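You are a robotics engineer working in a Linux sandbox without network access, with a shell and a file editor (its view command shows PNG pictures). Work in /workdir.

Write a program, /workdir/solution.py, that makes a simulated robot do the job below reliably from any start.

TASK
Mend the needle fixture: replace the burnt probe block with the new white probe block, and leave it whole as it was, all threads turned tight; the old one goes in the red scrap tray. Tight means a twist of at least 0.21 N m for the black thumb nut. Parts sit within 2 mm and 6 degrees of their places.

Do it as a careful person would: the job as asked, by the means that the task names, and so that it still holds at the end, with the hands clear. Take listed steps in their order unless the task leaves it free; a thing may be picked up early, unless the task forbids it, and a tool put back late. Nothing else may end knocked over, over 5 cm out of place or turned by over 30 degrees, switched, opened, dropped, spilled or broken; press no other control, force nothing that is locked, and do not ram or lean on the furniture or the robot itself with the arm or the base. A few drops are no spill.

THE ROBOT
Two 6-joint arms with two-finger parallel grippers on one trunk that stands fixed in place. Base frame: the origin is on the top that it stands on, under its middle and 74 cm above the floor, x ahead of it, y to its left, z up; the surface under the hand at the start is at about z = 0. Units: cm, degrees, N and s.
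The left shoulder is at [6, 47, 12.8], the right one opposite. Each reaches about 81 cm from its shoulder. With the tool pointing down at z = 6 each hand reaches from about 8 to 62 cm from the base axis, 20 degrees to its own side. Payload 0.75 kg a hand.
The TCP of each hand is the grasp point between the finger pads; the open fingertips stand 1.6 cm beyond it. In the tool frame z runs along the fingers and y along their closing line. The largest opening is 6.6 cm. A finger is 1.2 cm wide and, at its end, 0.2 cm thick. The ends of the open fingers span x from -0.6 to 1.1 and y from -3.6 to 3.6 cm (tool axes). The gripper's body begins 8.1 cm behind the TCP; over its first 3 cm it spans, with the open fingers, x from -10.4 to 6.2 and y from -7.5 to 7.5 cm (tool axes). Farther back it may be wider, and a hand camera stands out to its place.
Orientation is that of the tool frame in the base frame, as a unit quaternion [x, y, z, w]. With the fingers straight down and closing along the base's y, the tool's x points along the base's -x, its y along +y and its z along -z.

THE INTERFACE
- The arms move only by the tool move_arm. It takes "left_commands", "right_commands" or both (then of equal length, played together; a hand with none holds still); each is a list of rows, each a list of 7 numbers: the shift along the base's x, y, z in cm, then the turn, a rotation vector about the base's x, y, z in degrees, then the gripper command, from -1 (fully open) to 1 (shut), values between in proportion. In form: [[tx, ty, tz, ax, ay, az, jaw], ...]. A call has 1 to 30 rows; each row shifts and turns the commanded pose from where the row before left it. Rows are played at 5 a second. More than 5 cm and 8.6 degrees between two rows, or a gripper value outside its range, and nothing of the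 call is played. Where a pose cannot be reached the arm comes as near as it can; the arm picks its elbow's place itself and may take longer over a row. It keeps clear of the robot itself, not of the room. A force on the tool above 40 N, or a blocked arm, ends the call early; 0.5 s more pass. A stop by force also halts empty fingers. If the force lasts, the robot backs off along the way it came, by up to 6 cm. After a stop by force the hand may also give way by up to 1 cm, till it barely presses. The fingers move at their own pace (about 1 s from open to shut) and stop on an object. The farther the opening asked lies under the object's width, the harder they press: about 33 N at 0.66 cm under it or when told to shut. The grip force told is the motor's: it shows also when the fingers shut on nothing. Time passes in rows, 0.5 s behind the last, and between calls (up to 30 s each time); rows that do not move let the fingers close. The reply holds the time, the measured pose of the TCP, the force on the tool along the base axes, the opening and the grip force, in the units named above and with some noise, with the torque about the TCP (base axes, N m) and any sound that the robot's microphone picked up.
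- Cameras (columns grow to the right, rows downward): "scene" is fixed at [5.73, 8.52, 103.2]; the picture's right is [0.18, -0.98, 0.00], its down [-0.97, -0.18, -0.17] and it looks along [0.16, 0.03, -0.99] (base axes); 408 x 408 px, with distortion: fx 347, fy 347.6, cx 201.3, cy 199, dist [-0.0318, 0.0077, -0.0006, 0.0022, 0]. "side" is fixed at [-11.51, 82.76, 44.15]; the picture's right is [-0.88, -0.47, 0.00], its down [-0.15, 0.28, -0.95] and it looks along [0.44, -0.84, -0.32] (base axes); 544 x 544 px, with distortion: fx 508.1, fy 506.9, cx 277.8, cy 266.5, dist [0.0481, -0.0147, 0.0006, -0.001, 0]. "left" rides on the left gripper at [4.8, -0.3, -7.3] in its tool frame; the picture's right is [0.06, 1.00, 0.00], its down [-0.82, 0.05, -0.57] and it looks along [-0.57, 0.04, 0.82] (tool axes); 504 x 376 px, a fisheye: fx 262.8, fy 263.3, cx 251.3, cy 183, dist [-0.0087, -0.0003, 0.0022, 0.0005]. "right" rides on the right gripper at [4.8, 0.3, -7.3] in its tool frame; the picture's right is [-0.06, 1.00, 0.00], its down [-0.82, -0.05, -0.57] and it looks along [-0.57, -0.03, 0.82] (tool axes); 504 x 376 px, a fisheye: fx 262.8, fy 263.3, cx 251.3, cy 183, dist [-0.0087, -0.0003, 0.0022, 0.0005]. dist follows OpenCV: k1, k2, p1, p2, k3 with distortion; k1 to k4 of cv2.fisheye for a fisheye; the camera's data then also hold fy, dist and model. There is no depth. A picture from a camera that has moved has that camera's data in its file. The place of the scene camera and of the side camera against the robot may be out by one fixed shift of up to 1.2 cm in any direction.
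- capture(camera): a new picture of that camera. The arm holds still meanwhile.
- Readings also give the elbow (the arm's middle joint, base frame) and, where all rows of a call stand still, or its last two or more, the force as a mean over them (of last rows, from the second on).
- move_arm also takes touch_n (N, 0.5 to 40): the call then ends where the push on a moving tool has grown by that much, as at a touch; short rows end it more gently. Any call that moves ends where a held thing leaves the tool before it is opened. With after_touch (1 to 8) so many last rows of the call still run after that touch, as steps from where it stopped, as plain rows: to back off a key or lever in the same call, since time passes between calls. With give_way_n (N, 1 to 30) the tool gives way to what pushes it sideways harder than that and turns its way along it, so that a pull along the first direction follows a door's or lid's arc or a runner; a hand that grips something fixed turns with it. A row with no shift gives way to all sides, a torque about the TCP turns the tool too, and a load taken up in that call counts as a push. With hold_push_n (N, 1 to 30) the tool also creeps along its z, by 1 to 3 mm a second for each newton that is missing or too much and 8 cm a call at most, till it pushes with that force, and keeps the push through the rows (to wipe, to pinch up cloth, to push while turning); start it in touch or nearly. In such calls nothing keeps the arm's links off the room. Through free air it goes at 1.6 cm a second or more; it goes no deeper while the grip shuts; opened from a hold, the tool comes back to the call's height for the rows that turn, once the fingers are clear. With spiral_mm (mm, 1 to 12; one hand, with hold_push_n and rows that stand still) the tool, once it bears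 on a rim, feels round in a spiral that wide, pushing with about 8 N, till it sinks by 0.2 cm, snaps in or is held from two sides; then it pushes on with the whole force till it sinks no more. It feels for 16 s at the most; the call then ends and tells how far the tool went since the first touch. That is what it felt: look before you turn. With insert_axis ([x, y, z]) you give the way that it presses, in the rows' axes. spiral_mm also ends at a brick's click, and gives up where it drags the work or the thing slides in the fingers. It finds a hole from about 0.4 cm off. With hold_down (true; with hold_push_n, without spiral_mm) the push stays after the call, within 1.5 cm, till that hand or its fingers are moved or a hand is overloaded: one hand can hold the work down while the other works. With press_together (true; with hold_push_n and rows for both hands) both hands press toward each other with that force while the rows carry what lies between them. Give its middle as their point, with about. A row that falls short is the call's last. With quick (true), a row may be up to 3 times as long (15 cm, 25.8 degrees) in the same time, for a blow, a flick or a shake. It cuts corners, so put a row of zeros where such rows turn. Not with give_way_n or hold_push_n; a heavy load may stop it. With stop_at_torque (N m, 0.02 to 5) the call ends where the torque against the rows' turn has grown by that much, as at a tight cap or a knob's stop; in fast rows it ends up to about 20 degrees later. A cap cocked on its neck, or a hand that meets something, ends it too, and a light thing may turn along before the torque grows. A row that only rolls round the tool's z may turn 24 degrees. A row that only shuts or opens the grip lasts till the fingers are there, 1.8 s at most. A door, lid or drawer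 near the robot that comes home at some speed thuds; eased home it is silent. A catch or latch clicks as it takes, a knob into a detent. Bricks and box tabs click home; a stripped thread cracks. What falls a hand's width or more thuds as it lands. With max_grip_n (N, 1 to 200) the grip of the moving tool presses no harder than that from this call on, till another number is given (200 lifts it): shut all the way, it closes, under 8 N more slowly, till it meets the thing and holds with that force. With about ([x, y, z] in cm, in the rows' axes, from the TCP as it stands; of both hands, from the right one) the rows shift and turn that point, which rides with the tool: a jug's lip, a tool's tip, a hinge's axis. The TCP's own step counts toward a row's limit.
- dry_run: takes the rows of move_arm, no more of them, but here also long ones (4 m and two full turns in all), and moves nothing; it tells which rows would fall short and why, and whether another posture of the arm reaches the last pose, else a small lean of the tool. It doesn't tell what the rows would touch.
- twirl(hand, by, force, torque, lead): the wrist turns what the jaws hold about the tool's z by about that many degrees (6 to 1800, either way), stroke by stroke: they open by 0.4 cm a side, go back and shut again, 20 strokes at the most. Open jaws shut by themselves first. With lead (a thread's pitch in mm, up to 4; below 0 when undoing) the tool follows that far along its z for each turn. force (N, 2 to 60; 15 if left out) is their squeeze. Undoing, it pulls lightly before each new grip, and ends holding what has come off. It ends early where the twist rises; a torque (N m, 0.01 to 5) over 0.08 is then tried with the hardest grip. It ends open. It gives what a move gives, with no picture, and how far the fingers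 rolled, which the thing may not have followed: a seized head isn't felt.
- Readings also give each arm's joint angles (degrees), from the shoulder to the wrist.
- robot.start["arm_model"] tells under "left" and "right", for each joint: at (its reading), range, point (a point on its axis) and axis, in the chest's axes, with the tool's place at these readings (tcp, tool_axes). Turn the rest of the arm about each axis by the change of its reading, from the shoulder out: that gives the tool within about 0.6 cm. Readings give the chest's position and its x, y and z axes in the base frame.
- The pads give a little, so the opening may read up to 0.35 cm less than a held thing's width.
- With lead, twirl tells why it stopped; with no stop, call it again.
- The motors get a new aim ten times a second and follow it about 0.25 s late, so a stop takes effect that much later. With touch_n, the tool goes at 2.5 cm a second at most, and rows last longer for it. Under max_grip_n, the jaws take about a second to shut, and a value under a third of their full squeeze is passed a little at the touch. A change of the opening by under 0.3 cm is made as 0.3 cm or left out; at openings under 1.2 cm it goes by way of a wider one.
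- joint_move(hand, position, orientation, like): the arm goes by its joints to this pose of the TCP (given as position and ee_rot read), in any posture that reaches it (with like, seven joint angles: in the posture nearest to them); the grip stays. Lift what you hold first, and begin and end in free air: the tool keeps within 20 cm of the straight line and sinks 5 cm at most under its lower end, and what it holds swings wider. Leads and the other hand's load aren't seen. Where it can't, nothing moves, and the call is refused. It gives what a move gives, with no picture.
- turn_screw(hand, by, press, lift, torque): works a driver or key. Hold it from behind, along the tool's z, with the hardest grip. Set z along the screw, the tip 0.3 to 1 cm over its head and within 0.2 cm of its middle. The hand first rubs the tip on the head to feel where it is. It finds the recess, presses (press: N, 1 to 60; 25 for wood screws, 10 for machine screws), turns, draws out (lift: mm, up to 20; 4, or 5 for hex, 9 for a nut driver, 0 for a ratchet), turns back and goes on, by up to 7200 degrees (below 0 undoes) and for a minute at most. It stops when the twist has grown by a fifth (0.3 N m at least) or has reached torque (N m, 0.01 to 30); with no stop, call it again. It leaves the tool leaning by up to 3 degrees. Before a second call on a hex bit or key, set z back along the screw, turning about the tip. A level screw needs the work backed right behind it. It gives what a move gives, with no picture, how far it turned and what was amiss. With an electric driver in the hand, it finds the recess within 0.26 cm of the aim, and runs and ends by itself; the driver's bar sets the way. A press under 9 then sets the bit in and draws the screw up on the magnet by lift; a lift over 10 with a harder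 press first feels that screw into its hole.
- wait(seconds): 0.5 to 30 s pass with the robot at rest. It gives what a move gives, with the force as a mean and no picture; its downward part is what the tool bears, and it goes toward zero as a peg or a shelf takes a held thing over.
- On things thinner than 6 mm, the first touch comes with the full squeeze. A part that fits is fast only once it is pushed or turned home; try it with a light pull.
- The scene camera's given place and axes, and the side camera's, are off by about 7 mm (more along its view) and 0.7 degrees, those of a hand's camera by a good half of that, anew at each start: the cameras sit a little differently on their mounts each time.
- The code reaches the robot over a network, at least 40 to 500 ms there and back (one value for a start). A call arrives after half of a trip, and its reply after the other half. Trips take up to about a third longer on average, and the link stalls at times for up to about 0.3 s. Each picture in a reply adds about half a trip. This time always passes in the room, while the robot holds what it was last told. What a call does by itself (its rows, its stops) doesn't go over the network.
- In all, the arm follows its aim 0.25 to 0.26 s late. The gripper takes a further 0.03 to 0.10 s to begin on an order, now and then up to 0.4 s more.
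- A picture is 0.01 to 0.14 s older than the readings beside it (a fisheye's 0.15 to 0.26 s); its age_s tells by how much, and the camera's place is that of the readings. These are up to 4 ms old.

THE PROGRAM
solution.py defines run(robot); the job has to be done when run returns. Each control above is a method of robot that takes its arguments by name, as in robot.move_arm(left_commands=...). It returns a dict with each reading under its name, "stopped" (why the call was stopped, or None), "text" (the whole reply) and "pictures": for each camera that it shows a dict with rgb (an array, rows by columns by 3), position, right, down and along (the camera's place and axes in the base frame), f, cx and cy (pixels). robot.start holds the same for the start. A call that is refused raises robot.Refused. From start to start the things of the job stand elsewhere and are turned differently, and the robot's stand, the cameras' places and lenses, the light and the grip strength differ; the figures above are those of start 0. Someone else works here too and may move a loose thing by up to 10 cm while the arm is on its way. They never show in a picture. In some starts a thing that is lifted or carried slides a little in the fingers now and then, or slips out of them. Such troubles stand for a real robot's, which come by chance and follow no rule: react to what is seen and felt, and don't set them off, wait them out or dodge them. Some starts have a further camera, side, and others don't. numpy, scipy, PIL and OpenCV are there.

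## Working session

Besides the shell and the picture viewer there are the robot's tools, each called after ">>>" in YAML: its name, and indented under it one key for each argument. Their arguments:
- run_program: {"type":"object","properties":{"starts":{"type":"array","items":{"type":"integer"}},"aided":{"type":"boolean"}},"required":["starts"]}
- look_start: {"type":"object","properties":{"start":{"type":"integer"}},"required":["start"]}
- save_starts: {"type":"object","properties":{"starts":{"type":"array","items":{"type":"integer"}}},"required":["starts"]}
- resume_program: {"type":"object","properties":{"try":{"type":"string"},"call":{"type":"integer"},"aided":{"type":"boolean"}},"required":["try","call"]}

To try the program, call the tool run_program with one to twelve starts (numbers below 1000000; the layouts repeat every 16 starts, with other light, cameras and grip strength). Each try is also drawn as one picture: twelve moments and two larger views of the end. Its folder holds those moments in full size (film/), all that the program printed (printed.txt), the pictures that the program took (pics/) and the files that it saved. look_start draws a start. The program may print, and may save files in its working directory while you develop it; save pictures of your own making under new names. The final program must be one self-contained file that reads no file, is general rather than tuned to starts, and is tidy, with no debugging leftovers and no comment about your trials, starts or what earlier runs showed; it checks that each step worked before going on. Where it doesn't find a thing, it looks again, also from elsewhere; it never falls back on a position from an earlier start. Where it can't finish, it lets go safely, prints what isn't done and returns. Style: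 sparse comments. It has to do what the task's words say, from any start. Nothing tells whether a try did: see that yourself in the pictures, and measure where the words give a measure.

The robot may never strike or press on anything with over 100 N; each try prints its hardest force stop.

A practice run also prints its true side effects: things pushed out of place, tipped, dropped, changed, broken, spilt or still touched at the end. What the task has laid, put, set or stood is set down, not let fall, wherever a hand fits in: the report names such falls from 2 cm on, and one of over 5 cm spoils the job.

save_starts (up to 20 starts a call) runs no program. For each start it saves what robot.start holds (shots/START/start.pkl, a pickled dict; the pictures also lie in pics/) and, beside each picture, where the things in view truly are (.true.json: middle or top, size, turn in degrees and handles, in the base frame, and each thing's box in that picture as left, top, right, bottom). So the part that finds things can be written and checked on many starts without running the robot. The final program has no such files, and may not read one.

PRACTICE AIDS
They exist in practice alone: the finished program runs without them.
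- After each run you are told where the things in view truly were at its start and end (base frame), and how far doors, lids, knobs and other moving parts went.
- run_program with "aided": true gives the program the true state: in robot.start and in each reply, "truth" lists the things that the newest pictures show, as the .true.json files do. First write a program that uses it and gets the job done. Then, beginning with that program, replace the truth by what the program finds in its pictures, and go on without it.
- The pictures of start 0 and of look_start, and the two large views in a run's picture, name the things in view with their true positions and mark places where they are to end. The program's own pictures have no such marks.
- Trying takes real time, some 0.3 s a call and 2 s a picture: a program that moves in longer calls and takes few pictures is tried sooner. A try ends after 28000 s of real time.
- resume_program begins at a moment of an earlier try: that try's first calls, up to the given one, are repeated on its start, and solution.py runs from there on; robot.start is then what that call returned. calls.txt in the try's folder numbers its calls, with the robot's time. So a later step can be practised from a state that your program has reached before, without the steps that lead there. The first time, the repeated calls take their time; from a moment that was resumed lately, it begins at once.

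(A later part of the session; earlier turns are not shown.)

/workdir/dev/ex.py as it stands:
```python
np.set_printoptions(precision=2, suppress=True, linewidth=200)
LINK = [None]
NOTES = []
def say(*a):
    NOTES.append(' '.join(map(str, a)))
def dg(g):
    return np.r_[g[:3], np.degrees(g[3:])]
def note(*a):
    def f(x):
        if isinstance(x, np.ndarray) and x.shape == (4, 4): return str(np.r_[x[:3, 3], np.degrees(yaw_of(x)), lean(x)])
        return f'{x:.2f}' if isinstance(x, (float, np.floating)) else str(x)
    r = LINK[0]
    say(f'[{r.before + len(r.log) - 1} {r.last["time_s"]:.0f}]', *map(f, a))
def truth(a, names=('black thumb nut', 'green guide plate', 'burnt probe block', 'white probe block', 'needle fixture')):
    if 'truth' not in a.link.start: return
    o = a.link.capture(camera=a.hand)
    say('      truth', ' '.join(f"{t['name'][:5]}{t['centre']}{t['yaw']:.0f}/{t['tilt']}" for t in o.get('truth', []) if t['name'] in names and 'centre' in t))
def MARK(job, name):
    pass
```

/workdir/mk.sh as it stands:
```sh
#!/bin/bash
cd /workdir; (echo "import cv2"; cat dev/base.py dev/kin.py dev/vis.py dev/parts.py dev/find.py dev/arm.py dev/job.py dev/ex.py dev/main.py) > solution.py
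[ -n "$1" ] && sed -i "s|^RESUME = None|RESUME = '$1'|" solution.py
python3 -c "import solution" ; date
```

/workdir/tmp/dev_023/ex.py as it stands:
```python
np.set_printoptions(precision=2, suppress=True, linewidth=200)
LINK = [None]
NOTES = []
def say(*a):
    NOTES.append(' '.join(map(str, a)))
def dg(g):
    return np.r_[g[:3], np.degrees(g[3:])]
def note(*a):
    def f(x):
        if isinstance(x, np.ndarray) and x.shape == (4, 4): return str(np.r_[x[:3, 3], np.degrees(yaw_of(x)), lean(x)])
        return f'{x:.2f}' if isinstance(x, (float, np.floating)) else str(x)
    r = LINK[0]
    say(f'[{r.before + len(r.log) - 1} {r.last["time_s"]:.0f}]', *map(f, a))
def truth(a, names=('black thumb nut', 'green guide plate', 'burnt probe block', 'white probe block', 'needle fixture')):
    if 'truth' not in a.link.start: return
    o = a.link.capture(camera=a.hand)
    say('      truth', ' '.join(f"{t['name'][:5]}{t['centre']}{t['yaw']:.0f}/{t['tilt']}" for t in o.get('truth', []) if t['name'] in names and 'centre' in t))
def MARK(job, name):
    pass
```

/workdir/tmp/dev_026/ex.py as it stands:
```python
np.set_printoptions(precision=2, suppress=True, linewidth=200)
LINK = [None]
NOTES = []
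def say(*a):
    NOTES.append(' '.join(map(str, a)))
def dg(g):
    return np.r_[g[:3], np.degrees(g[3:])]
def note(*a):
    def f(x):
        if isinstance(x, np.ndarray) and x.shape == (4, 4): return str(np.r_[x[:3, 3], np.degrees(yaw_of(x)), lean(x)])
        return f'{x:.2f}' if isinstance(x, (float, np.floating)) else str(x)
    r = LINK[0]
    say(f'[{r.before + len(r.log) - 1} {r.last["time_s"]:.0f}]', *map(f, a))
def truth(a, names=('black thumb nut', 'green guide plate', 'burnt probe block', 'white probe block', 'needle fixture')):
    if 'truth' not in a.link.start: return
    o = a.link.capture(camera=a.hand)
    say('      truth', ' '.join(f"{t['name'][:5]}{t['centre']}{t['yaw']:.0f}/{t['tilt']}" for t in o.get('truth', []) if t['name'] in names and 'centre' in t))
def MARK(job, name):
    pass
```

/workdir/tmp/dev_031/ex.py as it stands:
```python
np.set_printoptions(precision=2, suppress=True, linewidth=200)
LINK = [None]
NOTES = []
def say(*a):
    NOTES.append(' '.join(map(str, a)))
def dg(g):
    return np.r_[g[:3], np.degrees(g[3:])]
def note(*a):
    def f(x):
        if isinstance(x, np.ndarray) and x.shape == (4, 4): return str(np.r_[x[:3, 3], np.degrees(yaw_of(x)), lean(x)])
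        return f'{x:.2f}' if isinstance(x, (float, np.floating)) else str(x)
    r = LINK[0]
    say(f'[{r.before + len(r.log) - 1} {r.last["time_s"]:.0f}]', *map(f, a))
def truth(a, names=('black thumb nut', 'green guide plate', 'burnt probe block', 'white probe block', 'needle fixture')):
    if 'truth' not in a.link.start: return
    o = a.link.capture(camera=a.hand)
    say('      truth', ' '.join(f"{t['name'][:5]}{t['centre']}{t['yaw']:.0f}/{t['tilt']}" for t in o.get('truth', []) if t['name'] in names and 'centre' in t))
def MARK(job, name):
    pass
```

>>> run_program:
  starts: [0,1,2,3,5,6]
  aided: true

```text
start 0: the program ran to its end; ended at 857 s after 537 calls; force stops 0; side effects: none; picture: runs/032_start0/film.png
truly, at the start (base frame, cm): needle fixture middle [28.0, 20.5, 3.5], turned -90.0 degrees; blue probe block middle [27.7, 25.5, 3.9], turned -90.0 degrees; white probe block middle [20.7, 0.4, 2.1], turned -17.0 degrees; yellow probe block middle [27.7, 15.5, 3.9], turned -90.0 degrees; green guide plate middle [27.7, 20.5, 4.3], turned -90.0 degrees; black thumb nut middle [27.7, 29.3, 6.4], turned -90.0 degrees; black thumb nut middle [27.7, 11.7, 6.4], turned -90.0 degrees; burnt probe block middle [27.7, 20.5, 3.9], turned -90.0 degrees; red scrap tray top [21.9, -22.4, 0.4], turned -136.0 degrees; fixture leaflet middle [51.0, 3.0, 13.3], turned -94.0 degrees; red scrap tray middle [21.9, -22.4, 1.4], turned -136.0 degrees; needle bin middle [58.5, 57.0, 3.0], turned -90.0 degrees
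truly, at the end (base frame, cm): needle fixture middle [27.5, 20.6, 3.5], turned -88.0 degrees; blue probe block middle [26.9, 25.6, 3.9], turned -88.0 degrees; white probe block middle [27.1, 20.6, 3.9], turned -88.0 degrees; yellow probe block middle [27.3, 15.6, 3.9], turned -88.0 degrees; green guide plate middle [27.1, 20.6, 4.3], turned -88.0 degrees; black thumb nut middle [26.8, 29.4, 6.4], turned 150.0 degrees; black thumb nut middle [27.5, 11.8, 6.4], turned -1.0 degrees; burnt probe block middle [21.7, -22.7, 2.5], turned -136.0 degrees; red scrap tray top [21.9, -22.4, 0.4], turned -136.0 degrees; red scrap tray middle [21.9, -22.4, 1.4], turned -136.0 degrees; needle bin middle [58.5, 57.0, 3.0], turned -90.0 degrees
nut tightened to 0.38 N m as read
nut tightened to 0.40 N m as read
ALL DONE

start 1: the program ran to its end; ended at 962 s after 543 calls; force stops 0; side effects: none; picture: runs/032_start1/film.png
truly, at the start (base frame, cm): needle fixture middle [35.0, 8.2, 3.5], turned -101.0 degrees; blue probe block middle [35.5, 13.2, 3.9], turned -101.0 degrees; white probe block middle [13.5, -23.6, 2.1], turned -180.0 degrees; yellow probe block middle [33.7, 3.4, 3.9], turned -101.0 degrees; green guide plate middle [34.6, 8.3, 4.3], turned -101.0 degrees; black thumb nut middle [36.2, 16.9, 6.4], turned -101.0 degrees; black thumb nut middle [33.0, -0.4, 6.4], turned -101.0 degrees; burnt probe block middle [34.6, 8.3, 3.9], turned -101.0 degrees; red scrap tray top [17.7, -8.1, 0.4], turned -162.0 degrees; fixture leaflet middle [59.4, -4.6, 13.3], turned -90.0 degrees; red scrap tray middle [17.7, -8.1, 1.4], turned -162.0 degrees
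truly, at the end (base frame, cm): needle fixture middle [35.0, 8.3, 3.5], turned -101.0 degrees; blue probe block middle [35.6, 13.3, 3.9], turned -101.0 degrees; white probe block middle [34.6, 8.4, 3.9], turned 78.0 degrees; yellow probe block middle [33.7, 3.5, 3.9], turned -101.0 degrees; green guide plate middle [34.6, 8.4, 4.3], turned -101.0 degrees; black thumb nut middle [36.4, 17.0, 6.4], turned 80.0 degrees; black thumb nut middle [32.9, -0.3, 6.4], turned 15.0 degrees; burnt probe block middle [17.6, -8.7, 2.5], turned 109.0 degrees; red scrap tray top [17.7, -8.1, 0.4], turned -162.0 degrees; needle bin middle [63.5, 52.0, 3.0], turned -90.0 degrees; red scrap tray middle [17.7, -8.1, 1.4], turned -162.0 degrees
nut tightened to 0.40 N m as read
nut tightened to 0.45 N m as read
ALL DONE

start 2: the program ran to its end; ended at 854 s after 540 calls; force stops 0; side effects: none; picture: runs/032_start2/film.png
truly, at the start (base frame, cm): needle fixture middle [31.6, 3.8, 3.5], turned -90.0 degrees; blue probe block middle [31.3, 8.8, 3.9], turned -90.0 degrees; white probe block middle [24.2, -23.4, 2.1], turned 140.0 degrees; yellow probe block middle [31.3, -1.2, 3.9], turned -90.0 degrees; green guide plate middle [31.3, 3.8, 4.3], turned -90.0 degrees; black thumb nut middle [31.3, 12.6, 6.4], turned -90.0 degrees; black thumb nut middle [31.3, -5.0, 6.4], turned -90.0 degrees; burnt probe block middle [31.3, 3.8, 3.9], turned -90.0 degrees; red scrap tray top [13.7, -6.3, 0.4], turned -112.0 degrees; fixture leaflet middle [55.7, -12.8, 13.3], turned -106.0 degrees; red scrap tray middle [13.7, -6.3, 1.4], turned -112.0 degrees
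truly, at the end (base frame, cm): needle fixture middle [31.5, 3.9, 3.5], turned -90.0 degrees; blue probe block middle [31.1, 8.9, 3.9], turned -90.0 degrees; white probe block middle [31.1, 3.9, 3.9], turned 90.0 degrees; yellow probe block middle [31.2, -1.1, 3.9], turned -90.0 degrees; green guide plate middle [31.1, 3.9, 4.3], turned -89.0 degrees; black thumb nut middle [31.1, 12.7, 6.4], turned 99.0 degrees; black thumb nut middle [31.2, -4.9, 6.4], turned 49.0 degrees; burnt probe block middle [13.6, -6.7, 2.5], turned -112.0 degrees; red scrap tray top [13.7, -6.3, 0.4], turned -112.0 degrees; needle bin middle [63.5, 42.0, 3.0], turned -90.0 degrees; fixture leaflet middle [55.7, -12.8, 13.3], turned -106.0 degrees; red scrap tray middle [13.7, -6.3, 1.4], turned -112.0 degrees
nut tightened to 0.42 N m as read
nut tightened to 0.37 N m as read
ALL DONE

start 3: the program ran to its end; ended at 841 s after 537 calls; force stops 0; side effects: none; picture: runs/032_start3/film.png
truly, at the start (base frame, cm): needle fixture middle [30.1, 7.6, 3.5], turned -97.0 degrees; blue probe block middle [30.3, 12.6, 3.9], turned -97.0 degrees; white probe block middle [17.9, -17.5, 2.1], turned -36.0 degrees; yellow probe block middle [29.1, 2.6, 3.9], turned -97.0 degrees; green guide plate middle [29.7, 7.6, 4.3], turned -97.0 degrees; black thumb nut middle [30.8, 16.3, 6.4], turned -97.0 degrees; black thumb nut middle [28.7, -1.1, 6.4], turned -97.0 degrees; burnt probe block middle [29.7, 7.6, 3.9], turned -97.0 degrees; red scrap tray top [3.0, -12.2, 0.4], turned -2.0 degrees; fixture leaflet middle [51.0, 1.0, 13.3], turned -97.0 degrees; red scrap tray middle [3.0, -12.2, 1.4], turned -2.0 degrees
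truly, at the end (base frame, cm): needle fixture middle [29.6, 7.6, 3.5], turned -97.0 degrees; blue probe block middle [29.9, 12.6, 3.9], turned -97.0 degrees; white probe block middle [29.3, 7.6, 3.9], turned 83.0 degrees; yellow probe block middle [28.7, 2.6, 3.9], turned -97.0 degrees; green guide plate middle [29.3, 7.6, 4.3], turned -97.0 degrees; black thumb nut middle [30.3, 16.3, 6.4], turned -34.0 degrees; black thumb nut middle [28.3, -1.1, 6.4], turned 15.0 degrees; burnt probe block middle [2.6, -13.5, 2.5], turned 87.0 degrees; red scrap tray top [3.0, -12.2, 0.4], turned -2.0 degrees; needle bin middle [58.5, 47.0, 3.0], turned -90.0 degrees; red scrap tray middle [3.0, -12.2, 1.4], turned -2.0 degrees
nut tightened to 0.38 N m as read
nut tightened to 0.44 N m as read
ALL DONE

start 5: the program ran to its end; ended at 1006 s after 533 calls; force stops 0; side effects: none; picture: runs/032_start5/film.png
truly, at the start (base frame, cm): needle fixture middle [34.2, 1.5, 3.5], turned -98.0 degrees; blue probe block middle [34.5, 6.5, 3.9], turned -98.0 degrees; white probe block middle [32.5, -21.9, 2.1], turned 46.0 degrees; yellow probe block middle [33.1, -3.4, 3.9], turned -98.0 degrees; green guide plate middle [33.8, 1.5, 4.3], turned -98.0 degrees; black thumb nut middle [35.0, 10.3, 6.4], turned -98.0 degrees; black thumb nut middle [32.6, -7.2, 6.4], turned -98.0 degrees; burnt probe block middle [33.8, 1.5, 3.9], turned -98.0 degrees; red scrap tray top [15.9, -15.3, 0.4], turned -125.0 degrees; red scrap tray middle [15.9, -15.3, 1.4], turned -125.0 degrees; fixture leaflet middle [54.7, -8.0, 13.3], turned -89.0 degrees
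truly, at the end (base frame, cm): needle fixture middle [33.9, 1.6, 3.5], turned -97.0 degrees; blue probe block middle [34.1, 6.6, 3.9], turned -97.0 degrees; white probe block middle [33.5, 1.7, 3.9], turned 83.0 degrees; yellow probe block middle [32.9, -3.3, 3.9], turned -97.0 degrees; green guide plate middle [33.5, 1.7, 4.3], turned -97.0 degrees; black thumb nut middle [34.6, 10.4, 6.4], turned 102.0 degrees; black thumb nut middle [32.5, -7.1, 6.4], turned 31.0 degrees; burnt probe block middle [16.0, -15.6, 2.5], turned 55.0 degrees; red scrap tray top [15.9, -15.3, 0.4], turned -125.0 degrees; needle bin middle [58.5, 42.0, 3.0], turned -90.0 degrees; red scrap tray middle [15.9, -15.3, 1.4], turned -125.0 degrees; fixture leaflet middle [54.7, -8.0, 13.3], turned -89.0 degrees
nut tightened to 0.37 N m as read
nut tightened to 0.42 N m as read
ALL DONE

start 6: the program ran to its end; ended at 909 s after 512 calls; force stops 0; side effects: none; picture: runs/032_start6/film.png
truly, at the start (base frame, cm): needle fixture middle [22.2, 13.4, 3.5], turned -104.0 degrees; blue probe block middle [23.0, 18.3, 3.9], turned -104.0 degrees; white probe block middle [26.6, -12.3, 2.1], turned 66.0 degrees; yellow probe block middle [20.6, 8.6, 3.9], turned -104.0 degrees; green guide plate middle [21.8, 13.5, 4.3], turned -104.0 degrees; black thumb nut middle [23.9, 22.0, 6.4], turned -104.0 degrees; black thumb nut middle [19.8, 4.9, 6.4], turned -104.0 degrees; burnt probe block middle [21.8, 13.5, 3.9], turned -104.0 degrees; red scrap tray top [10.0, -13.9, 0.4], turned 94.0 degrees; fixture leaflet middle [46.1, -9.8, 13.3], turned -78.0 degrees; red scrap tray middle [10.0, -13.9, 1.4], turned 94.0 degrees
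truly, at the end (base frame, cm): needle fixture middle [22.2, 13.5, 3.5], turned -103.0 degrees; blue probe block middle [23.0, 18.4, 3.9], turned -103.0 degrees; white probe block middle [21.8, 13.6, 3.9], turned -103.0 degrees; yellow probe block middle [20.6, 8.7, 3.9], turned -103.0 degrees; green guide plate middle [21.9, 13.6, 4.3], turned -103.0 degrees; black thumb nut middle [23.9, 22.1, 6.4], turned 170.0 degrees; black thumb nut middle [19.8, 5.0, 6.4], turned -116.0 degrees; burnt probe block middle [9.7, -14.1, 2.5], turned 94.0 degrees; red scrap tray top [10.0, -13.8, 0.4], turned 94.0 degrees; needle bin middle [58.5, 47.0, 3.0], turned -90.0 degrees; fixture leaflet middle [46.1, -9.8, 13.3], turned -78.0 degrees; red scrap tray middle [10.0, -13.8, 1.4], turned 94.0 degrees
nut tightened to 0.38 N m as read
nut tightened to 0.38 N m as read
ALL DONE
```

```bash
cd /workdir && for d in runs/032_*; do echo == $d; grep -A14 "CROWD" $d/notes.txt | grep -v "^ *truth" | grep "CROWD\|small\|held\|SNAG\|spot\|tipped" | cut -c1-130; done | head -120
```

```text
== runs/032_start0
[218 378] CROWD burnt block 1.00 [ 20.12  24.49  -0.06 -90.6    0.27]
[220 382] held 53 0.83 [-0.   -0.06 -0.13 -0.    0.   -0.03]
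[226 390] small burnt block 98 0.92 [ 20.26  24.48  -0.17 -90.34   0.3 ]
[230 398] small burnt block 113 0.89 [ 20.22  24.45  -0.13 -89.37   0.71]
[232 400] small burnt block 97 0.89 [ 20.24  24.47  -0.08 -90.31   0.42]
[234 402] small burnt block 104 0.94 [ 20.23  24.46  -0.05 -90.45   1.57]
[237 405] held 65 0.92 [ 0.   -0.07  0.14  0.    0.    0.02]
[237 405] spot burnt block 3.09 [  15.      8.      0.   -105.35    0.  ]
[239 408] held 62 0.90 [-0.   -0.06  0.11  0.    0.    0.03]
[245 416] small burnt block 110 0.99 [  14.79    8.02   -0.11 -105.49    1.51]
[249 427] small burnt block 104 0.89 [  14.69    8.14   -0.34 -105.51    0.78]
[301 496] CROWD white block 1.40 [ 19.73  25.45  -0.07 -90.6    0.27]
[303 500] held 61 0.89 [ 0.01 -0.12  0.08 -0.    0.    0.02]
[309 508] small white block 102 0.95 [ 19.81  25.4   -0.01 -90.49   0.29]
[313 515] small white block 128 0.98 [ 19.76  25.4   -0.04 -90.48   0.29]
[315 517] small white block 110 0.99 [ 19.8   25.39  -0.02 -90.54   0.1 ]
[318 520] small white block 106 0.98 [ 19.77  25.37   0.02 -90.59   1.47]
[321 523] held 57 0.87 [ 0.   -0.09  0.06  0.    0.   -0.01]
[321 523] spot white block 2.26 [ 17.    14.     0.   -90.31   0.  ]
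[323 526] held 58 0.87 [ 0.   -0.09  0.08 -0.    0.   -0.01]
[329 535] small white block 96 0.92 [ 17.02  13.89  -0.01 -90.35   0.87]
[331 539] small white block 116 1.00 [ 17.07  13.85   0.09 -90.42   0.51]
== runs/032_start1
[226 420] CROWD burnt block 1.40 [26.73  8.28  0.   78.98  0.03]
[228 427] held 65 0.89 [-0.    0.05  0.15 -0.   -0.    0.01]
[234 435] small burnt block 105 0.96 [26.84  8.26 -0.23 78.93  0.28]
[238 445] small burnt block 126 0.94 [26.76  8.26 -0.08 78.85  0.25]
[241 449] small burnt block 110 0.99 [26.84  8.28 -0.18 78.79  0.32]
[243 451] small burnt block 97 0.88 [26.81  8.3  -0.08 78.94  0.28]
[246 455] held 63 0.89 [ 0.    0.1   0.03 -0.   -0.    0.01]
[246 455] spot burnt block 9.77 [23.    5.    0.   79.14  0.  ]
[248 458] held 58 0.83 [ 0.01  0.05  0.26 -0.   -0.    0.01]
[254 466] small burnt block 108 0.97 [22.98  4.97 -0.24 79.09  0.43]
[258 477] small burnt block 109 0.93 [22.85  5.08 -0.17 78.8   0.89]
[306 548] CROWD white block 1.40 [27.43 11.88 -0.   78.98  0.03]
[308 552] tipped 0.75 0.96
[308 552] held 77 0.96 [-0.02  0.16  0.51 -2.38  0.04  0.12]
[314 560] small white block 112 1.00 [27.37 11.7  -0.07 79.01  0.54]
[318 570] small white block 134 1.00 [27.35 11.71 -0.07 79.05  0.23]
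[322 575] small white block 112 1.00 [27.36 11.7  -0.05 79.08  0.23]
[325 579] small white block 111 1.00 [27.36 11.69 -0.03 78.98  0.05]
[328 582] held 76 1.00 [-0.01  0.06  0.07 -0.   -0.   -0.01]
[328 582] spot white block 1.77 [10.   15.    0.   79.82  0.  ]
[330 587] held 56 0.82 [-0.02  0.04  0.41 -0.01 -0.    0.  ]
[336 595] small white block 105 0.96 [ 9.89 14.83 -0.08 79.47  0.21]
== runs/032_start2
[234 388] CROWD burnt block 0.70 [ 24.48   1.24   0.   -90.9    0.22]
[236 391] held 60 0.90 [-0.01 -0.06 -0.11  0.   -0.   -0.02]
[242 398] small burnt block 95 0.86 [ 24.33   1.25  -0.16 -90.71   0.13]
[246 408] small burnt block 130 0.98 [ 24.     1.32  -0.13 -90.53   0.32]
[250 412] small burnt block 106 0.95 [ 23.98   1.31  -0.03 -90.42   0.17]
[253 415] small burnt block 104 0.95 [ 24.     1.34  -0.06 -90.32   0.14]
[256 419] held 65 0.92 [-0.02 -0.15  0.17  0.   -0.   -0.01]
[258 422] held 66 0.96 [-0.02 -0.1   0.07  0.    0.   -0.  ]
[260 426] held 64 0.93 [-0.01 -0.1   0.09  0.    0.   -0.02]
[298 476] CROWD white block 0.70 [ 24.49   1.62   0.   -90.9    0.22]
[300 482] held 74 1.00 [ 0.01 -0.    0.1  -0.   -0.   -0.  ]
[306 489] small white block 112 1.00 [ 24.41   1.55  -0.05 -91.03   0.07]
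[310 500] small white block 134 1.00 [ 24.37   1.53  -0.09 -91.06   0.24]
[312 502] small white block 112 1.00 [ 24.42   1.6   -0.07 -91.02   0.07]
[314 504] small white block 111 1.00 [ 24.49   1.6   -0.07 -90.94   0.11]
[317 507] held 69 0.98 [ 0.01 -0.19 -0.04  0.   -0.    0.  ]
[317 507] spot white block 1.36 [ 17.    12.     0.   -91.14   0.  ]
[319 510] held 68 0.98 [ 0.01 -0.18 -0.04  0.   -0.    0.  ]
[325 517] small white block 112 1.00 [ 16.81  11.97  -0.14 -91.35   0.1 ]
[327 521] small white block 113 0.97 [ 16.77  11.93  -0.1  -90.99   0.55]
== runs/032_start3
[222 362] CROWD burnt block 1.40 [21.28  2.41 -0.04 83.94  0.06]
[225 370] held 65 0.89 [-0.01  0.02  0.1  -0.    0.    0.06]
[230 376] small burnt block 99 0.92 [21.27  2.3  -0.11 83.79  0.28]
[234 386] small burnt block 100 0.91 [21.05  2.3  -0.19 83.61  0.24]
[237 390] small burnt block 98 0.91 [21.06  2.33 -0.13 83.76  0.28]
[240 392] small burnt block 97 0.92 [21.05  2.36 -0.03 83.58  0.24]
[243 395] held 63 0.91 [-0.    0.05  0.04  0.    0.    0.04]
[245 400] held 62 0.90 [-0.01 -0.02 -0.07  0.    0.    0.07]
[247 402] held 64 0.91 [-0.01 -0.02 -0.06  0.    0.    0.1 ]
[286 456] CROWD white block 1.40 [22.67 15.49 -0.03 83.94  0.06]
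[288 460] held 62 0.86 [-0.02  0.02  0.39 -0.01  0.   -0.  ]
[294 466] small white block 111 0.99 [22.77 15.36  0.04 83.95  0.16]
[298 474] small white block 132 0.99 [22.73 15.3  -0.01 84.    0.05]
[300 476] small white block 105 0.96 [22.75 15.37 -0.02 83.82  0.19]
[302 478] small white block 110 1.00 [22.75 15.35 -0.04 83.94  0.12]
[305 481] held 56 0.84 [-0.01  0.04  0.09 -0.    0.    0.01]
[305 481] spot white block 4.34 [ 28.    37.     0.   128.88   0.  ]
[307 485] held 66 0.92 [-0.02  0.05  0.13 -0.    0.    0.02]
[313 492] small white block 111 0.99 [ 27.9   37.    -0.07 128.57   0.28]
[315 496] small white block 116 1.00 [ 28.03  37.03  -0.03 128.37   0.61]
== runs/032_start5
[237 454] CROWD burnt block 0.40 [26.54  2.22 -0.04 82.34  0.18]
[239 461] held 67 0.87 [-0.01  0.05  0.26 -0.    0.   -0.03]
[244 468] small burnt block 95 0.86 [26.44  2.32 -0.09 83.1   0.71]
[248 480] small burnt block 100 0.87 [26.54  2.09 -0.18 83.    0.67]
[251 484] small burnt block 92 0.83 [26.54  2.18  0.06 83.21  0.41]
[253 486] small burnt block 86 0.82 [26.53  2.19  0.04 83.5   0.4 ]
[256 490] held 64 0.90 [ 0.01  0.12  0.29 -0.   -0.   -0.01]
[258 494] held 69 0.95 [ 0.01  0.04  0.19  0.   -0.   -0.01]
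[260 497] held 70 0.95 [ 0.01  0.04  0.18  0.   -0.    0.01]
[298 558] CROWD white block 1.00 [25.23 -3.05 -0.05 82.34  0.18]
[300 563] held 68 0.97 [-0.02  0.19  0.07 -0.01  0.   -0.  ]
[305 570] small white block 111 0.99 [25.26 -3.55 -0.04 81.75  0.32]
[309 582] small white block 132 0.98 [25.22 -3.5   0.02 81.76  0.31]
[313 588] small white block 112 0.99 [25.24 -3.54 -0.08 81.92  0.16]
[317 593] small white block 103 1.00 [25.27 -3.54 -0.11 81.4   0.27]
[320 597] held 70 0.98 [-0.01  0.16  0.11 -0.   -0.    0.02]
[320 597] spot white block 2.33 [11.   15.    0.   81.83  0.  ]
[322 602] held 66 0.94 [-0.02  0.16  0.13 -0.   -0.    0.02]
[327 609] small white block 112 1.00 [10.79 15.15 -0.14 81.48  0.18]
[329 614] small white block 111 0.95 [10.7  15.09 -0.12 81.81  0.5 ]
[331 621] small white block 100 1.00 [10.72 15.11 -0.05 81.46  0.47]
== runs/032_start6
[215 402] CROWD burnt block 1.00 [  16.03   19.33   -0.01 -104.42    0.38]
[217 406] held 59 0.90 [ 0.01 -0.14  0.04 -0.    0.   -0.05]
[223 416] small burnt block 109 0.98 [  16.01   19.3    -0.12 -104.19    0.07]
[227 424] small burnt block 128 0.97 [  15.96   19.31   -0.1  -104.33    0.4 ]
[229 426] small burnt block 106 0.97 [  16.02   19.27   -0.15 -104.3     0.13]
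[231 429] small burnt block 98 0.91 [  16.03   19.28   -0.05 -104.13    0.43]
[234 432] held 72 0.95 [ 0.01  0.02  0.17  0.   -0.    0.01]
[234 432] spot burnt block 17.88 [ 15.    -1.     0.   165.77   0.  ]
[236 438] held 71 0.94 [ 0.03  0.02  0.2   0.   -0.    0.  ]
```

```bash
cd /workdir && ./mk.sh && cat > tmp/sum.py <<'EOF'
import sys,glob,re,os
for d in sorted(glob.glob(f'/workdir/runs/{sys.argv[1]}_*'), key=lambda d:int(d.split('start')[-1])):
    p=open(d+'/printed.txt').read().strip().split('\n')
    print(os.path.basename(d),' | '.join(l for l in p if not l.startswith('nut tight')), [l.split()[3] for l in p if l.startswith('nut tight')])
EOF
```

```text
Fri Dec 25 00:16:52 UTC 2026
```

>>> run_program:
  starts: [131,136,137,138,139,140,141,142,143,144,145,146]
  aided: true

```text
start 131: the program ran to its end; ended at 723 s after 443 calls; force stops 0; side effects: none; picture: runs/033_start131/film.png
truly, at the start (base frame, cm): needle fixture middle [30.1, 7.6, 3.5], turned -97.0 degrees; blue probe block middle [30.3, 12.6, 3.9], turned -97.0 degrees; white probe block middle [17.9, -17.5, 2.1], turned -36.0 degrees; yellow probe block middle [29.1, 2.6, 3.9], turned -97.0 degrees; green guide plate middle [29.7, 7.6, 4.3], turned -97.0 degrees; black thumb nut middle [30.8, 16.3, 6.4], turned -97.0 degrees; black thumb nut middle [28.7, -1.1, 6.4], turned -97.0 degrees; burnt probe block middle [29.7, 7.6, 3.9], turned -97.0 degrees; red scrap tray top [3.0, -12.2, 0.4], turned -2.0 degrees; fixture leaflet middle [51.0, 1.0, 13.3], turned -97.0 degrees; red scrap tray middle [3.0, -12.2, 1.4], turned -2.0 degrees
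truly, at the end (base frame, cm): needle fixture middle [29.8, 7.7, 3.5], turned -96.0 degrees; blue probe block middle [30.0, 12.7, 3.9], turned -96.0 degrees; white probe block middle [29.4, 7.7, 3.9], turned -96.0 degrees; yellow probe block middle [28.9, 2.7, 3.9], turned -96.0 degrees; green guide plate middle [29.5, 7.7, 4.3], turned -96.0 degrees; black thumb nut middle [30.4, 16.5, 6.4], turned 79.0 degrees; black thumb nut middle [28.5, -1.0, 6.4], turned 31.0 degrees; burnt probe block middle [3.4, -12.0, 2.5], turned -2.0 degrees; red scrap tray top [3.0, -12.2, 0.4], turned -2.0 degrees; needle bin middle [58.5, 47.0, 3.0], turned -90.0 degrees; red scrap tray middle [3.0, -12.2, 1.4], turned -2.0 degrees
stopped in row 4 (left hand): the held thing left the tool; the commanded pose is now the measured one
nut tightened to 0.39 N m as read
nut tightened to 0.40 N m as read
ALL DONE

start 136: the program ran to its end; ended at 706 s after 393 calls; force stops 0; side effects: none; picture: runs/033_start136/film.png
truly, at the start (base frame, cm): needle fixture middle [35.8, 15.2, 3.5], turned -102.0 degrees; blue probe block middle [36.5, 20.1, 3.9], turned -102.0 degrees; white probe block middle [20.4, -5.5, 2.1], turned -49.0 degrees; yellow probe block middle [34.3, 10.3, 3.9], turned -102.0 degrees; green guide plate middle [35.4, 15.2, 4.3], turned -102.0 degrees; black thumb nut middle [37.3, 23.8, 6.4], turned -102.0 degrees; black thumb nut middle [33.5, 6.6, 6.4], turned -102.0 degrees; burnt probe block middle [35.4, 15.2, 3.9], turned -102.0 degrees; red scrap tray top [15.8, 8.2, 0.4], turned 94.0 degrees; red scrap tray middle [15.8, 8.2, 1.4], turned 94.0 degrees; fixture leaflet middle [56.9, 6.4, 13.3], turned -85.0 degrees
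truly, at the end (base frame, cm): needle fixture middle [35.5, 15.3, 3.5], turned -102.0 degrees; blue probe block middle [36.2, 20.2, 3.9], turned -102.0 degrees; white probe block middle [35.2, 15.4, 3.9], turned -102.0 degrees; yellow probe block middle [34.1, 10.5, 3.9], turned -102.0 degrees; green guide plate middle [35.1, 15.4, 4.3], turned -102.0 degrees; black thumb nut middle [37.0, 24.0, 6.4], turned 79.0 degrees; black thumb nut middle [33.4, 6.7, 6.4], turned -118.0 degrees; burnt probe block middle [15.7, 8.1, 2.5], turned -86.0 degrees; red scrap tray top [15.8, 8.2, 0.4], turned 94.0 degrees; red scrap tray middle [15.8, 8.2, 1.4], turned 94.0 degrees; needle bin middle [63.5, 57.0, 3.0], turned -90.0 degrees
nut tightened to 0.39 N m as read
nut tightened to 0.38 N m as read
ALL DONE

start 137: the program ran to its end; ended at 813 s after 460 calls; force stops 0; side effects: none; picture: runs/033_start137/film.png
truly, at the start (base frame, cm): needle fixture middle [27.1, 15.4, 3.5], turned -56.0 degrees; blue probe block middle [24.0, 19.4, 3.9], turned -56.0 degrees; white probe block middle [27.7, -7.4, 2.1], turned -104.0 degrees; yellow probe block middle [29.6, 11.1, 3.9], turned -56.0 degrees; green guide plate middle [26.8, 15.2, 4.3], turned -56.0 degrees; black thumb nut middle [21.9, 22.5, 6.4], turned -56.0 degrees; black thumb nut middle [31.8, 7.9, 6.4], turned -56.0 degrees; burnt probe block middle [26.8, 15.2, 3.9], turned -56.0 degrees; red scrap tray top [15.5, -12.6, 0.4], turned -141.0 degrees; fixture leaflet middle [51.7, 8.4, 13.3], turned -94.0 degrees; red scrap tray middle [15.5, -12.6, 1.4], turned -141.0 degrees; needle bin middle [58.5, 57.0, 3.0], turned -90.0 degrees
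truly, at the end (base frame, cm): needle fixture middle [27.0, 15.5, 3.5], turned -56.0 degrees; blue probe block middle [23.9, 19.4, 3.9], turned -56.0 degrees; white probe block middle [26.7, 15.3, 3.9], turned -56.0 degrees; yellow probe block middle [29.5, 11.2, 3.9], turned -56.0 degrees; green guide plate middle [26.7, 15.4, 4.3], turned -55.0 degrees; black thumb nut middle [21.7, 22.6, 6.4], turned 129.0 degrees; black thumb nut middle [31.7, 8.1, 6.4], turned 7.0 degrees; burnt probe block middle [15.7, -12.3, 2.5], turned 39.0 degrees; red scrap tray top [15.5, -12.6, 0.4], turned -141.0 degrees; needle bin middle [58.5, 57.0, 3.0], turned -90.0 degrees; red scrap tray middle [15.5, -12.6, 1.4], turned -141.0 degrees; fixture leaflet middle [51.7, 8.4, 13.3], turned -94.0 degrees
nut tightened to 0.38 N m as read
nut tightened to 0.41 N m as read
ALL DONE

start 138: the program ran to its end; ended at 714 s after 449 calls; force stops 0; side effects: none; picture: runs/033_start138/film.png
truly, at the start (base frame, cm): needle fixture middle [35.7, 10.3, 3.5], turned -92.0 degrees; blue probe block middle [35.6, 15.3, 3.9], turned -92.0 degrees; white probe block middle [11.8, -27.7, 2.1], turned -170.0 degrees; yellow probe block middle [35.2, 5.3, 3.9], turned -92.0 degrees; green guide plate middle [35.4, 10.3, 4.3], turned -92.0 degrees; black thumb nut middle [35.8, 19.1, 6.4], turned -92.0 degrees; black thumb nut middle [35.0, 1.5, 6.4], turned -92.0 degrees; burnt probe block middle [35.4, 10.3, 3.9], turned -92.0 degrees; red scrap tray top [26.7, -16.2, 0.4], turned -9.0 degrees; fixture leaflet middle [55.0, 4.6, 13.3], turned -85.0 degrees; red scrap tray middle [26.7, -16.2, 1.4], turned -9.0 degrees
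truly, at the end (base frame, cm): needle fixture middle [35.6, 10.3, 3.5], turned -92.0 degrees; blue probe block middle [35.5, 15.3, 3.9], turned -92.0 degrees; white probe block middle [35.3, 10.3, 3.9], turned 87.0 degrees; yellow probe block middle [35.1, 5.3, 3.9], turned -92.0 degrees; green guide plate middle [35.2, 10.3, 4.3], turned -92.0 degrees; black thumb nut middle [35.6, 19.1, 6.4], turned 70.0 degrees; black thumb nut middle [34.9, 1.5, 6.4], turned -100.0 degrees; burnt probe block middle [26.6, -16.0, 2.5], turned -99.0 degrees; red scrap tray top [26.7, -16.2, 0.4], turned -9.0 degrees; red scrap tray middle [26.7, -16.2, 1.4], turned -9.0 degrees; needle bin middle [63.5, 47.0, 3.0], turned -90.0 degrees
nut tightened to 0.45 N m as read
nut tightened to 0.39 N m as read
ALL DONE

start 139: the program ran to its end; ended at 731 s after 467 calls; force stops 0; side effects: none; picture: runs/033_start139/film.png
truly, at the start (base frame, cm): needle fixture middle [33.7, 22.3, 3.5], turned -120.0 degrees; blue probe block middle [35.9, 26.8, 3.9], turned -120.0 degrees; white probe block middle [23.5, -8.8, 2.1], turned -4.0 degrees; yellow probe block middle [30.9, 18.2, 3.9], turned -120.0 degrees; green guide plate middle [33.4, 22.5, 4.3], turned -120.0 degrees; black thumb nut middle [37.9, 30.1, 6.4], turned -120.0 degrees; black thumb nut middle [29.0, 14.9, 6.4], turned -120.0 degrees; burnt probe block middle [33.4, 22.5, 3.9], turned -120.0 degrees; red scrap tray top [31.3, 1.0, 0.4], turned -10.0 degrees; red scrap tray middle [31.3, 1.0, 1.4], turned -10.0 degrees; fixture leaflet middle [59.5, 3.6, 13.3], turned -84.0 degrees
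truly, at the end (base frame, cm): needle fixture middle [33.6, 22.4, 3.5], turned -122.0 degrees; blue probe block middle [36.0, 26.8, 3.9], turned -122.0 degrees; white probe block middle [33.4, 22.6, 3.9], turned 58.0 degrees; yellow probe block middle [30.7, 18.3, 3.9], turned -122.0 degrees; green guide plate middle [33.4, 22.5, 4.3], turned -122.0 degrees; black thumb nut middle [38.0, 30.0, 6.4], turned -177.0 degrees; black thumb nut middle [28.7, 15.1, 6.4], turned 29.0 degrees; burnt probe block middle [31.4, 0.7, 2.5], turned -100.0 degrees; red scrap tray top [31.3, 1.0, 0.4], turned -10.0 degrees; needle bin middle [63.5, 57.0, 3.0], turned -90.0 degrees
the white block is not where it was
nut tightened to 0.40 N m as read
nut tightened to 0.42 N m as read
ALL DONE

start 140: the program ran to its end; ended at 762 s after 396 calls; force stops 0; side effects: none; picture: runs/033_start140/film.png
truly, at the start (base frame, cm): needle fixture middle [38.0, 10.9, 3.5], turned -80.0 degrees; blue probe block middle [36.8, 15.7, 3.9], turned -80.0 degrees; white probe block middle [25.2, -6.4, 2.1], turned 119.0 degrees; yellow probe block middle [38.5, 5.9, 3.9], turned -80.0 degrees; green guide plate middle [37.7, 10.8, 4.3], turned -80.0 degrees; black thumb nut middle [36.2, 19.5, 6.4], turned -80.0 degrees; black thumb nut middle [39.2, 2.1, 6.4], turned -80.0 degrees; burnt probe block middle [37.7, 10.8, 3.9], turned -80.0 degrees; red scrap tray top [19.5, 12.5, 0.4], turned 60.0 degrees; fixture leaflet middle [60.1, -2.8, 13.3], turned -85.0 degrees; red scrap tray middle [19.5, 12.5, 1.4], turned 60.0 degrees
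truly, at the end (base frame, cm): needle fixture middle [37.9, 10.8, 3.5], turned -82.0 degrees; blue probe block middle [36.8, 15.7, 3.9], turned -82.0 degrees; white probe block middle [37.5, 10.7, 3.9], turned 98.0 degrees; yellow probe block middle [38.2, 5.8, 3.9], turned -82.0 degrees; green guide plate middle [37.6, 10.7, 4.3], turned -82.0 degrees; black thumb nut middle [36.3, 19.4, 6.4], turned 107.0 degrees; black thumb nut middle [38.8, 2.0, 6.4], turned -108.0 degrees; burnt probe block middle [19.5, 12.2, 2.5], turned -120.0 degrees; red scrap tray top [19.5, 12.4, 0.4], turned 60.0 degrees; red scrap tray middle [19.5, 12.4, 1.4], turned 60.0 degrees; needle bin middle [63.5, 57.0, 3.0], turned -90.0 degrees
nut tightened to 0.37 N m as read
nut tightened to 0.43 N m as read
ALL DONE

start 141: the program ran to its end; ended at 801 s after 469 calls; force stops 0; side effects: none; picture: runs/033_start141/film.png
truly, at the start (base frame, cm): needle fixture middle [28.4, 8.3, 3.5], turned -135.0 degrees; blue probe block middle [31.7, 12.1, 3.9], turned -135.0 degrees; white probe block middle [17.3, -24.1, 2.1], turned -89.0 degrees; yellow probe block middle [24.5, 5.1, 3.9], turned -135.0 degrees; green guide plate middle [28.1, 8.6, 4.3], turned -135.0 degrees; black thumb nut middle [34.4, 14.8, 6.4], turned -135.0 degrees; black thumb nut middle [21.8, 2.4, 6.4], turned -135.0 degrees; burnt probe block middle [28.1, 8.6, 3.9], turned -135.0 degrees; red scrap tray top [34.5, -15.7, 0.4], turned 95.0 degrees; red scrap tray middle [34.5, -15.7, 1.4], turned 95.0 degrees; fixture leaflet middle [53.7, -0.3, 13.3], turned -93.0 degrees
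truly, at the end (base frame, cm): needle fixture middle [28.1, 8.6, 3.5], turned -135.0 degrees; blue probe block middle [31.3, 12.4, 3.9], turned -135.0 degrees; white probe block middle [27.8, 8.9, 3.9], turned -135.0 degrees; yellow probe block middle [24.3, 5.3, 3.9], turned -135.0 degrees; green guide plate middle [27.9, 8.8, 4.3], turned -135.0 degrees; black thumb nut middle [34.0, 15.1, 6.4], turned 98.0 degrees; black thumb nut middle [21.6, 2.6, 6.4], turned 167.0 degrees; burnt probe block middle [34.5, -15.7, 2.5], turned 95.0 degrees; red scrap tray top [34.5, -15.7, 0.4], turned 95.0 degrees; red scrap tray middle [34.5, -15.7, 1.4], turned 95.0 degrees; needle bin middle [58.5, 47.0, 3.0], turned -90.0 degrees
nut tightened to 0.40 N m as read
nut tightened to 0.44 N m as read
ALL DONE

start 142: the program ran to its end; ended at 821 s after 453 calls; force stops 0; side effects: none; picture: runs/033_start142/film.png
truly, at the start (base frame, cm): needle fixture middle [28.9, 15.3, 3.5], turned -131.0 degrees; blue probe block middle [31.9, 19.3, 3.9], turned -131.0 degrees; white probe block middle [26.5, -18.7, 2.1], turned -132.0 degrees; yellow probe block middle [25.4, 11.7, 3.9], turned -131.0 degrees; green guide plate middle [28.7, 15.5, 4.3], turned -131.0 degrees; black thumb nut middle [34.4, 22.2, 6.4], turned -131.0 degrees; black thumb nut middle [22.9, 8.8, 6.4], turned -131.0 degrees; burnt probe block middle [28.7, 15.5, 3.9], turned -131.0 degrees; red scrap tray top [10.3, -16.3, 0.4], turned 69.0 degrees; fixture leaflet middle [53.6, 4.3, 13.3], turned -84.0 degrees; red scrap tray middle [10.3, -16.3, 1.4], turned 69.0 degrees
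truly, at the end (base frame, cm): needle fixture middle [28.9, 15.5, 3.5], turned -132.0 degrees; blue probe block middle [31.9, 19.4, 3.9], turned -132.0 degrees; white probe block middle [28.6, 15.6, 3.9], turned -132.0 degrees; yellow probe block middle [25.3, 12.0, 3.9], turned -132.0 degrees; green guide plate middle [28.6, 15.6, 4.3], turned -132.0 degrees; black thumb nut middle [34.4, 22.3, 6.4], turned 180.0 degrees; black thumb nut middle [22.8, 9.1, 6.4], turned -154.0 degrees; burnt probe block middle [10.1, -17.0, 2.5], turned -112.0 degrees; red scrap tray top [10.3, -16.3, 0.4], turned 69.0 degrees; red scrap tray middle [10.3, -16.3, 1.4], turned 69.0 degrees; needle bin middle [58.5, 57.0, 3.0], turned -90.0 degrees
nut tightened to 0.38 N m as read
nut tightened to 0.39 N m as read
ALL DONE

start 143: the program ran to its end; ended at 736 s after 417 calls; force stops 0; side effects: none; picture: runs/033_start143/film.png
truly, at the start (base frame, cm): needle fixture middle [34.4, -3.0, 3.5], turned -94.0 degrees; blue probe block middle [34.3, 2.0, 3.9], turned -94.0 degrees; white probe block middle [4.7, -11.4, 2.1], turned -160.0 degrees; yellow probe block middle [33.7, -8.0, 3.9], turned -94.0 degrees; green guide plate middle [34.0, -3.0, 4.3], turned -94.0 degrees; black thumb nut middle [34.6, 5.8, 6.4], turned -94.0 degrees; black thumb nut middle [33.5, -11.8, 6.4], turned -94.0 degrees; burnt probe block middle [34.0, -3.0, 3.9], turned -94.0 degrees; red scrap tray top [17.9, -6.1, 0.4], turned -121.0 degrees; fixture leaflet middle [60.7, -2.9, 13.3], turned -89.0 degrees; red scrap tray middle [17.9, -6.1, 1.4], turned -121.0 degrees
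truly, at the end (base frame, cm): needle fixture middle [34.0, -3.0, 3.5], turned -94.0 degrees; blue probe block middle [33.9, 2.0, 3.9], turned -94.0 degrees; white probe block middle [33.6, -3.0, 3.9], turned -94.0 degrees; yellow probe block middle [33.3, -7.9, 3.9], turned -94.0 degrees; green guide plate middle [33.7, -2.9, 4.3], turned -94.0 degrees; black thumb nut middle [34.2, 5.8, 6.4], turned 42.0 degrees; black thumb nut middle [33.1, -11.7, 6.4], turned 41.0 degrees; burnt probe block middle [17.6, -6.5, 2.5], turned -122.0 degrees; red scrap tray top [17.9, -6.1, 0.4], turned -121.0 degrees; needle bin middle [63.5, 42.0, 3.0], turned -90.0 degrees; red scrap tray middle [17.9, -6.1, 1.4], turned -121.0 degrees
nut tightened to 0.41 N m as read
nut tightened to 0.39 N m as read
ALL DONE

start 144: the program ran to its end; ended at 710 s after 393 calls; force stops 0; side effects: none; picture: runs/033_start144/film.png
truly, at the start (base frame, cm): needle fixture middle [28.0, 20.5, 3.5], turned -90.0 degrees; blue probe block middle [27.7, 25.5, 3.9], turned -90.0 degrees; white probe block middle [20.7, 0.4, 2.1], turned -17.0 degrees; yellow probe block middle [27.7, 15.5, 3.9], turned -90.0 degrees; green guide plate middle [27.7, 20.5, 4.3], turned -90.0 degrees; black thumb nut middle [27.7, 29.3, 6.4], turned -90.0 degrees; black thumb nut middle [27.7, 11.7, 6.4], turned -90.0 degrees; burnt probe block middle [27.7, 20.5, 3.9], turned -90.0 degrees; red scrap tray top [21.9, -22.4, 0.4], turned -136.0 degrees; red scrap tray middle [21.9, -22.4, 1.4], turned -136.0 degrees; fixture leaflet middle [51.0, 3.0, 13.3], turned -94.0 degrees
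truly, at the end (base frame, cm): needle fixture middle [27.6, 20.5, 3.5], turned -88.0 degrees; blue probe block middle [27.0, 25.5, 3.9], turned -88.0 degrees; white probe block middle [27.3, 20.5, 3.9], turned -88.0 degrees; yellow probe block middle [27.5, 15.5, 3.9], turned -88.0 degrees; green guide plate middle [27.2, 20.5, 4.3], turned -87.0 degrees; black thumb nut middle [26.9, 29.3, 6.4], turned -159.0 degrees; black thumb nut middle [27.6, 11.7, 6.4], turned 33.0 degrees; burnt probe block middle [21.9, -22.4, 2.5], turned -136.0 degrees; red scrap tray top [21.9, -22.4, 0.4], turned -136.0 degrees; red scrap tray middle [21.9, -22.4, 1.4], turned -136.0 degrees; needle bin middle [58.5, 57.0, 3.0], turned -90.0 degrees
nut tightened to 0.45 N m as read
nut tightened to 0.46 N m as read
ALL DONE

start 145: the program ran to its end; ended at 766 s after 438 calls; force stops 0; side effects: none; picture: runs/033_start145/film.png
truly, at the start (base frame, cm): needle fixture middle [35.0, 8.2, 3.5], turned -101.0 degrees; blue probe block middle [35.5, 13.2, 3.9], turned -101.0 degrees; white probe block middle [13.5, -23.6, 2.1], turned -180.0 degrees; yellow probe block middle [33.7, 3.4, 3.9], turned -101.0 degrees; green guide plate middle [34.6, 8.3, 4.3], turned -101.0 degrees; black thumb nut middle [36.2, 16.9, 6.4], turned -101.0 degrees; black thumb nut middle [33.0, -0.4, 6.4], turned -101.0 degrees; burnt probe block middle [34.6, 8.3, 3.9], turned -101.0 degrees; red scrap tray top [17.7, -8.1, 0.4], turned -162.0 degrees; red scrap tray middle [17.7, -8.1, 1.4], turned -162.0 degrees; fixture leaflet middle [59.4, -4.6, 13.3], turned -90.0 degrees
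truly, at the end (base frame, cm): needle fixture middle [34.8, 8.2, 3.5], turned -101.0 degrees; blue probe block middle [35.4, 13.2, 3.9], turned -101.0 degrees; white probe block middle [34.5, 8.3, 3.9], turned 79.0 degrees; yellow probe block middle [33.6, 3.4, 3.9], turned -101.0 degrees; green guide plate middle [34.4, 8.3, 4.3], turned -100.0 degrees; black thumb nut middle [36.1, 17.0, 6.4], turned 13.0 degrees; black thumb nut middle [32.9, -0.3, 6.4], turned 70.0 degrees; burnt probe block middle [17.6, -8.2, 2.5], turned -71.0 degrees; red scrap tray top [17.7, -8.1, 0.4], turned -162.0 degrees; needle bin middle [63.5, 52.0, 3.0], turned -90.0 degrees; red scrap tray middle [17.7, -8.1, 1.4], turned -162.0 degrees
the thumb nut is not where it was
nut tightened to 0.42 N m as read
nut tightened to 0.38 N m as read
ALL DONE

start 146: the program ran to its end; ended at 874 s after 428 calls; force stops 0; side effects: none; picture: runs/033_start146/film.png
truly, at the start (base frame, cm): needle fixture middle [31.6, 3.8, 3.5], turned -90.0 degrees; blue probe block middle [31.3, 8.8, 3.9], turned -90.0 degrees; white probe block middle [24.2, -23.4, 2.1], turned 140.0 degrees; yellow probe block middle [31.3, -1.2, 3.9], turned -90.0 degrees; green guide plate middle [31.3, 3.8, 4.3], turned -90.0 degrees; black thumb nut middle [31.3, 12.6, 6.4], turned -90.0 degrees; black thumb nut middle [31.3, -5.0, 6.4], turned -90.0 degrees; burnt probe block middle [31.3, 3.8, 3.9], turned -90.0 degrees; red scrap tray top [13.7, -6.3, 0.4], turned -112.0 degrees; fixture leaflet middle [55.7, -12.8, 13.3], turned -106.0 degrees; red scrap tray middle [13.7, -6.3, 1.4], turned -112.0 degrees
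truly, at the end (base frame, cm): needle fixture middle [31.3, 3.9, 3.5], turned -89.0 degrees; blue probe block middle [30.9, 8.9, 3.9], turned -89.0 degrees; white probe block middle [31.0, 3.9, 3.9], turned 91.0 degrees; yellow probe block middle [31.1, -1.1, 3.9], turned -89.0 degrees; green guide plate middle [31.0, 3.8, 4.3], turned -89.0 degrees; black thumb nut middle [30.9, 12.7, 6.4], turned 101.0 degrees; black thumb nut middle [31.1, -4.9, 6.4], turned 57.0 degrees; burnt probe block middle [13.6, -6.1, 2.5], turned -22.0 degrees; red scrap tray top [13.7, -6.3, 0.4], turned -112.0 degrees; needle bin middle [63.5, 42.0, 3.0], turned -90.0 degrees; fixture leaflet middle [55.7, -12.8, 13.3], turned -106.0 degrees; red scrap tray middle [13.7, -6.3, 1.4], turned -112.0 degrees
nut tightened to 0.40 N m as read
nut tightened to 0.40 N m as read
ALL DONE
```

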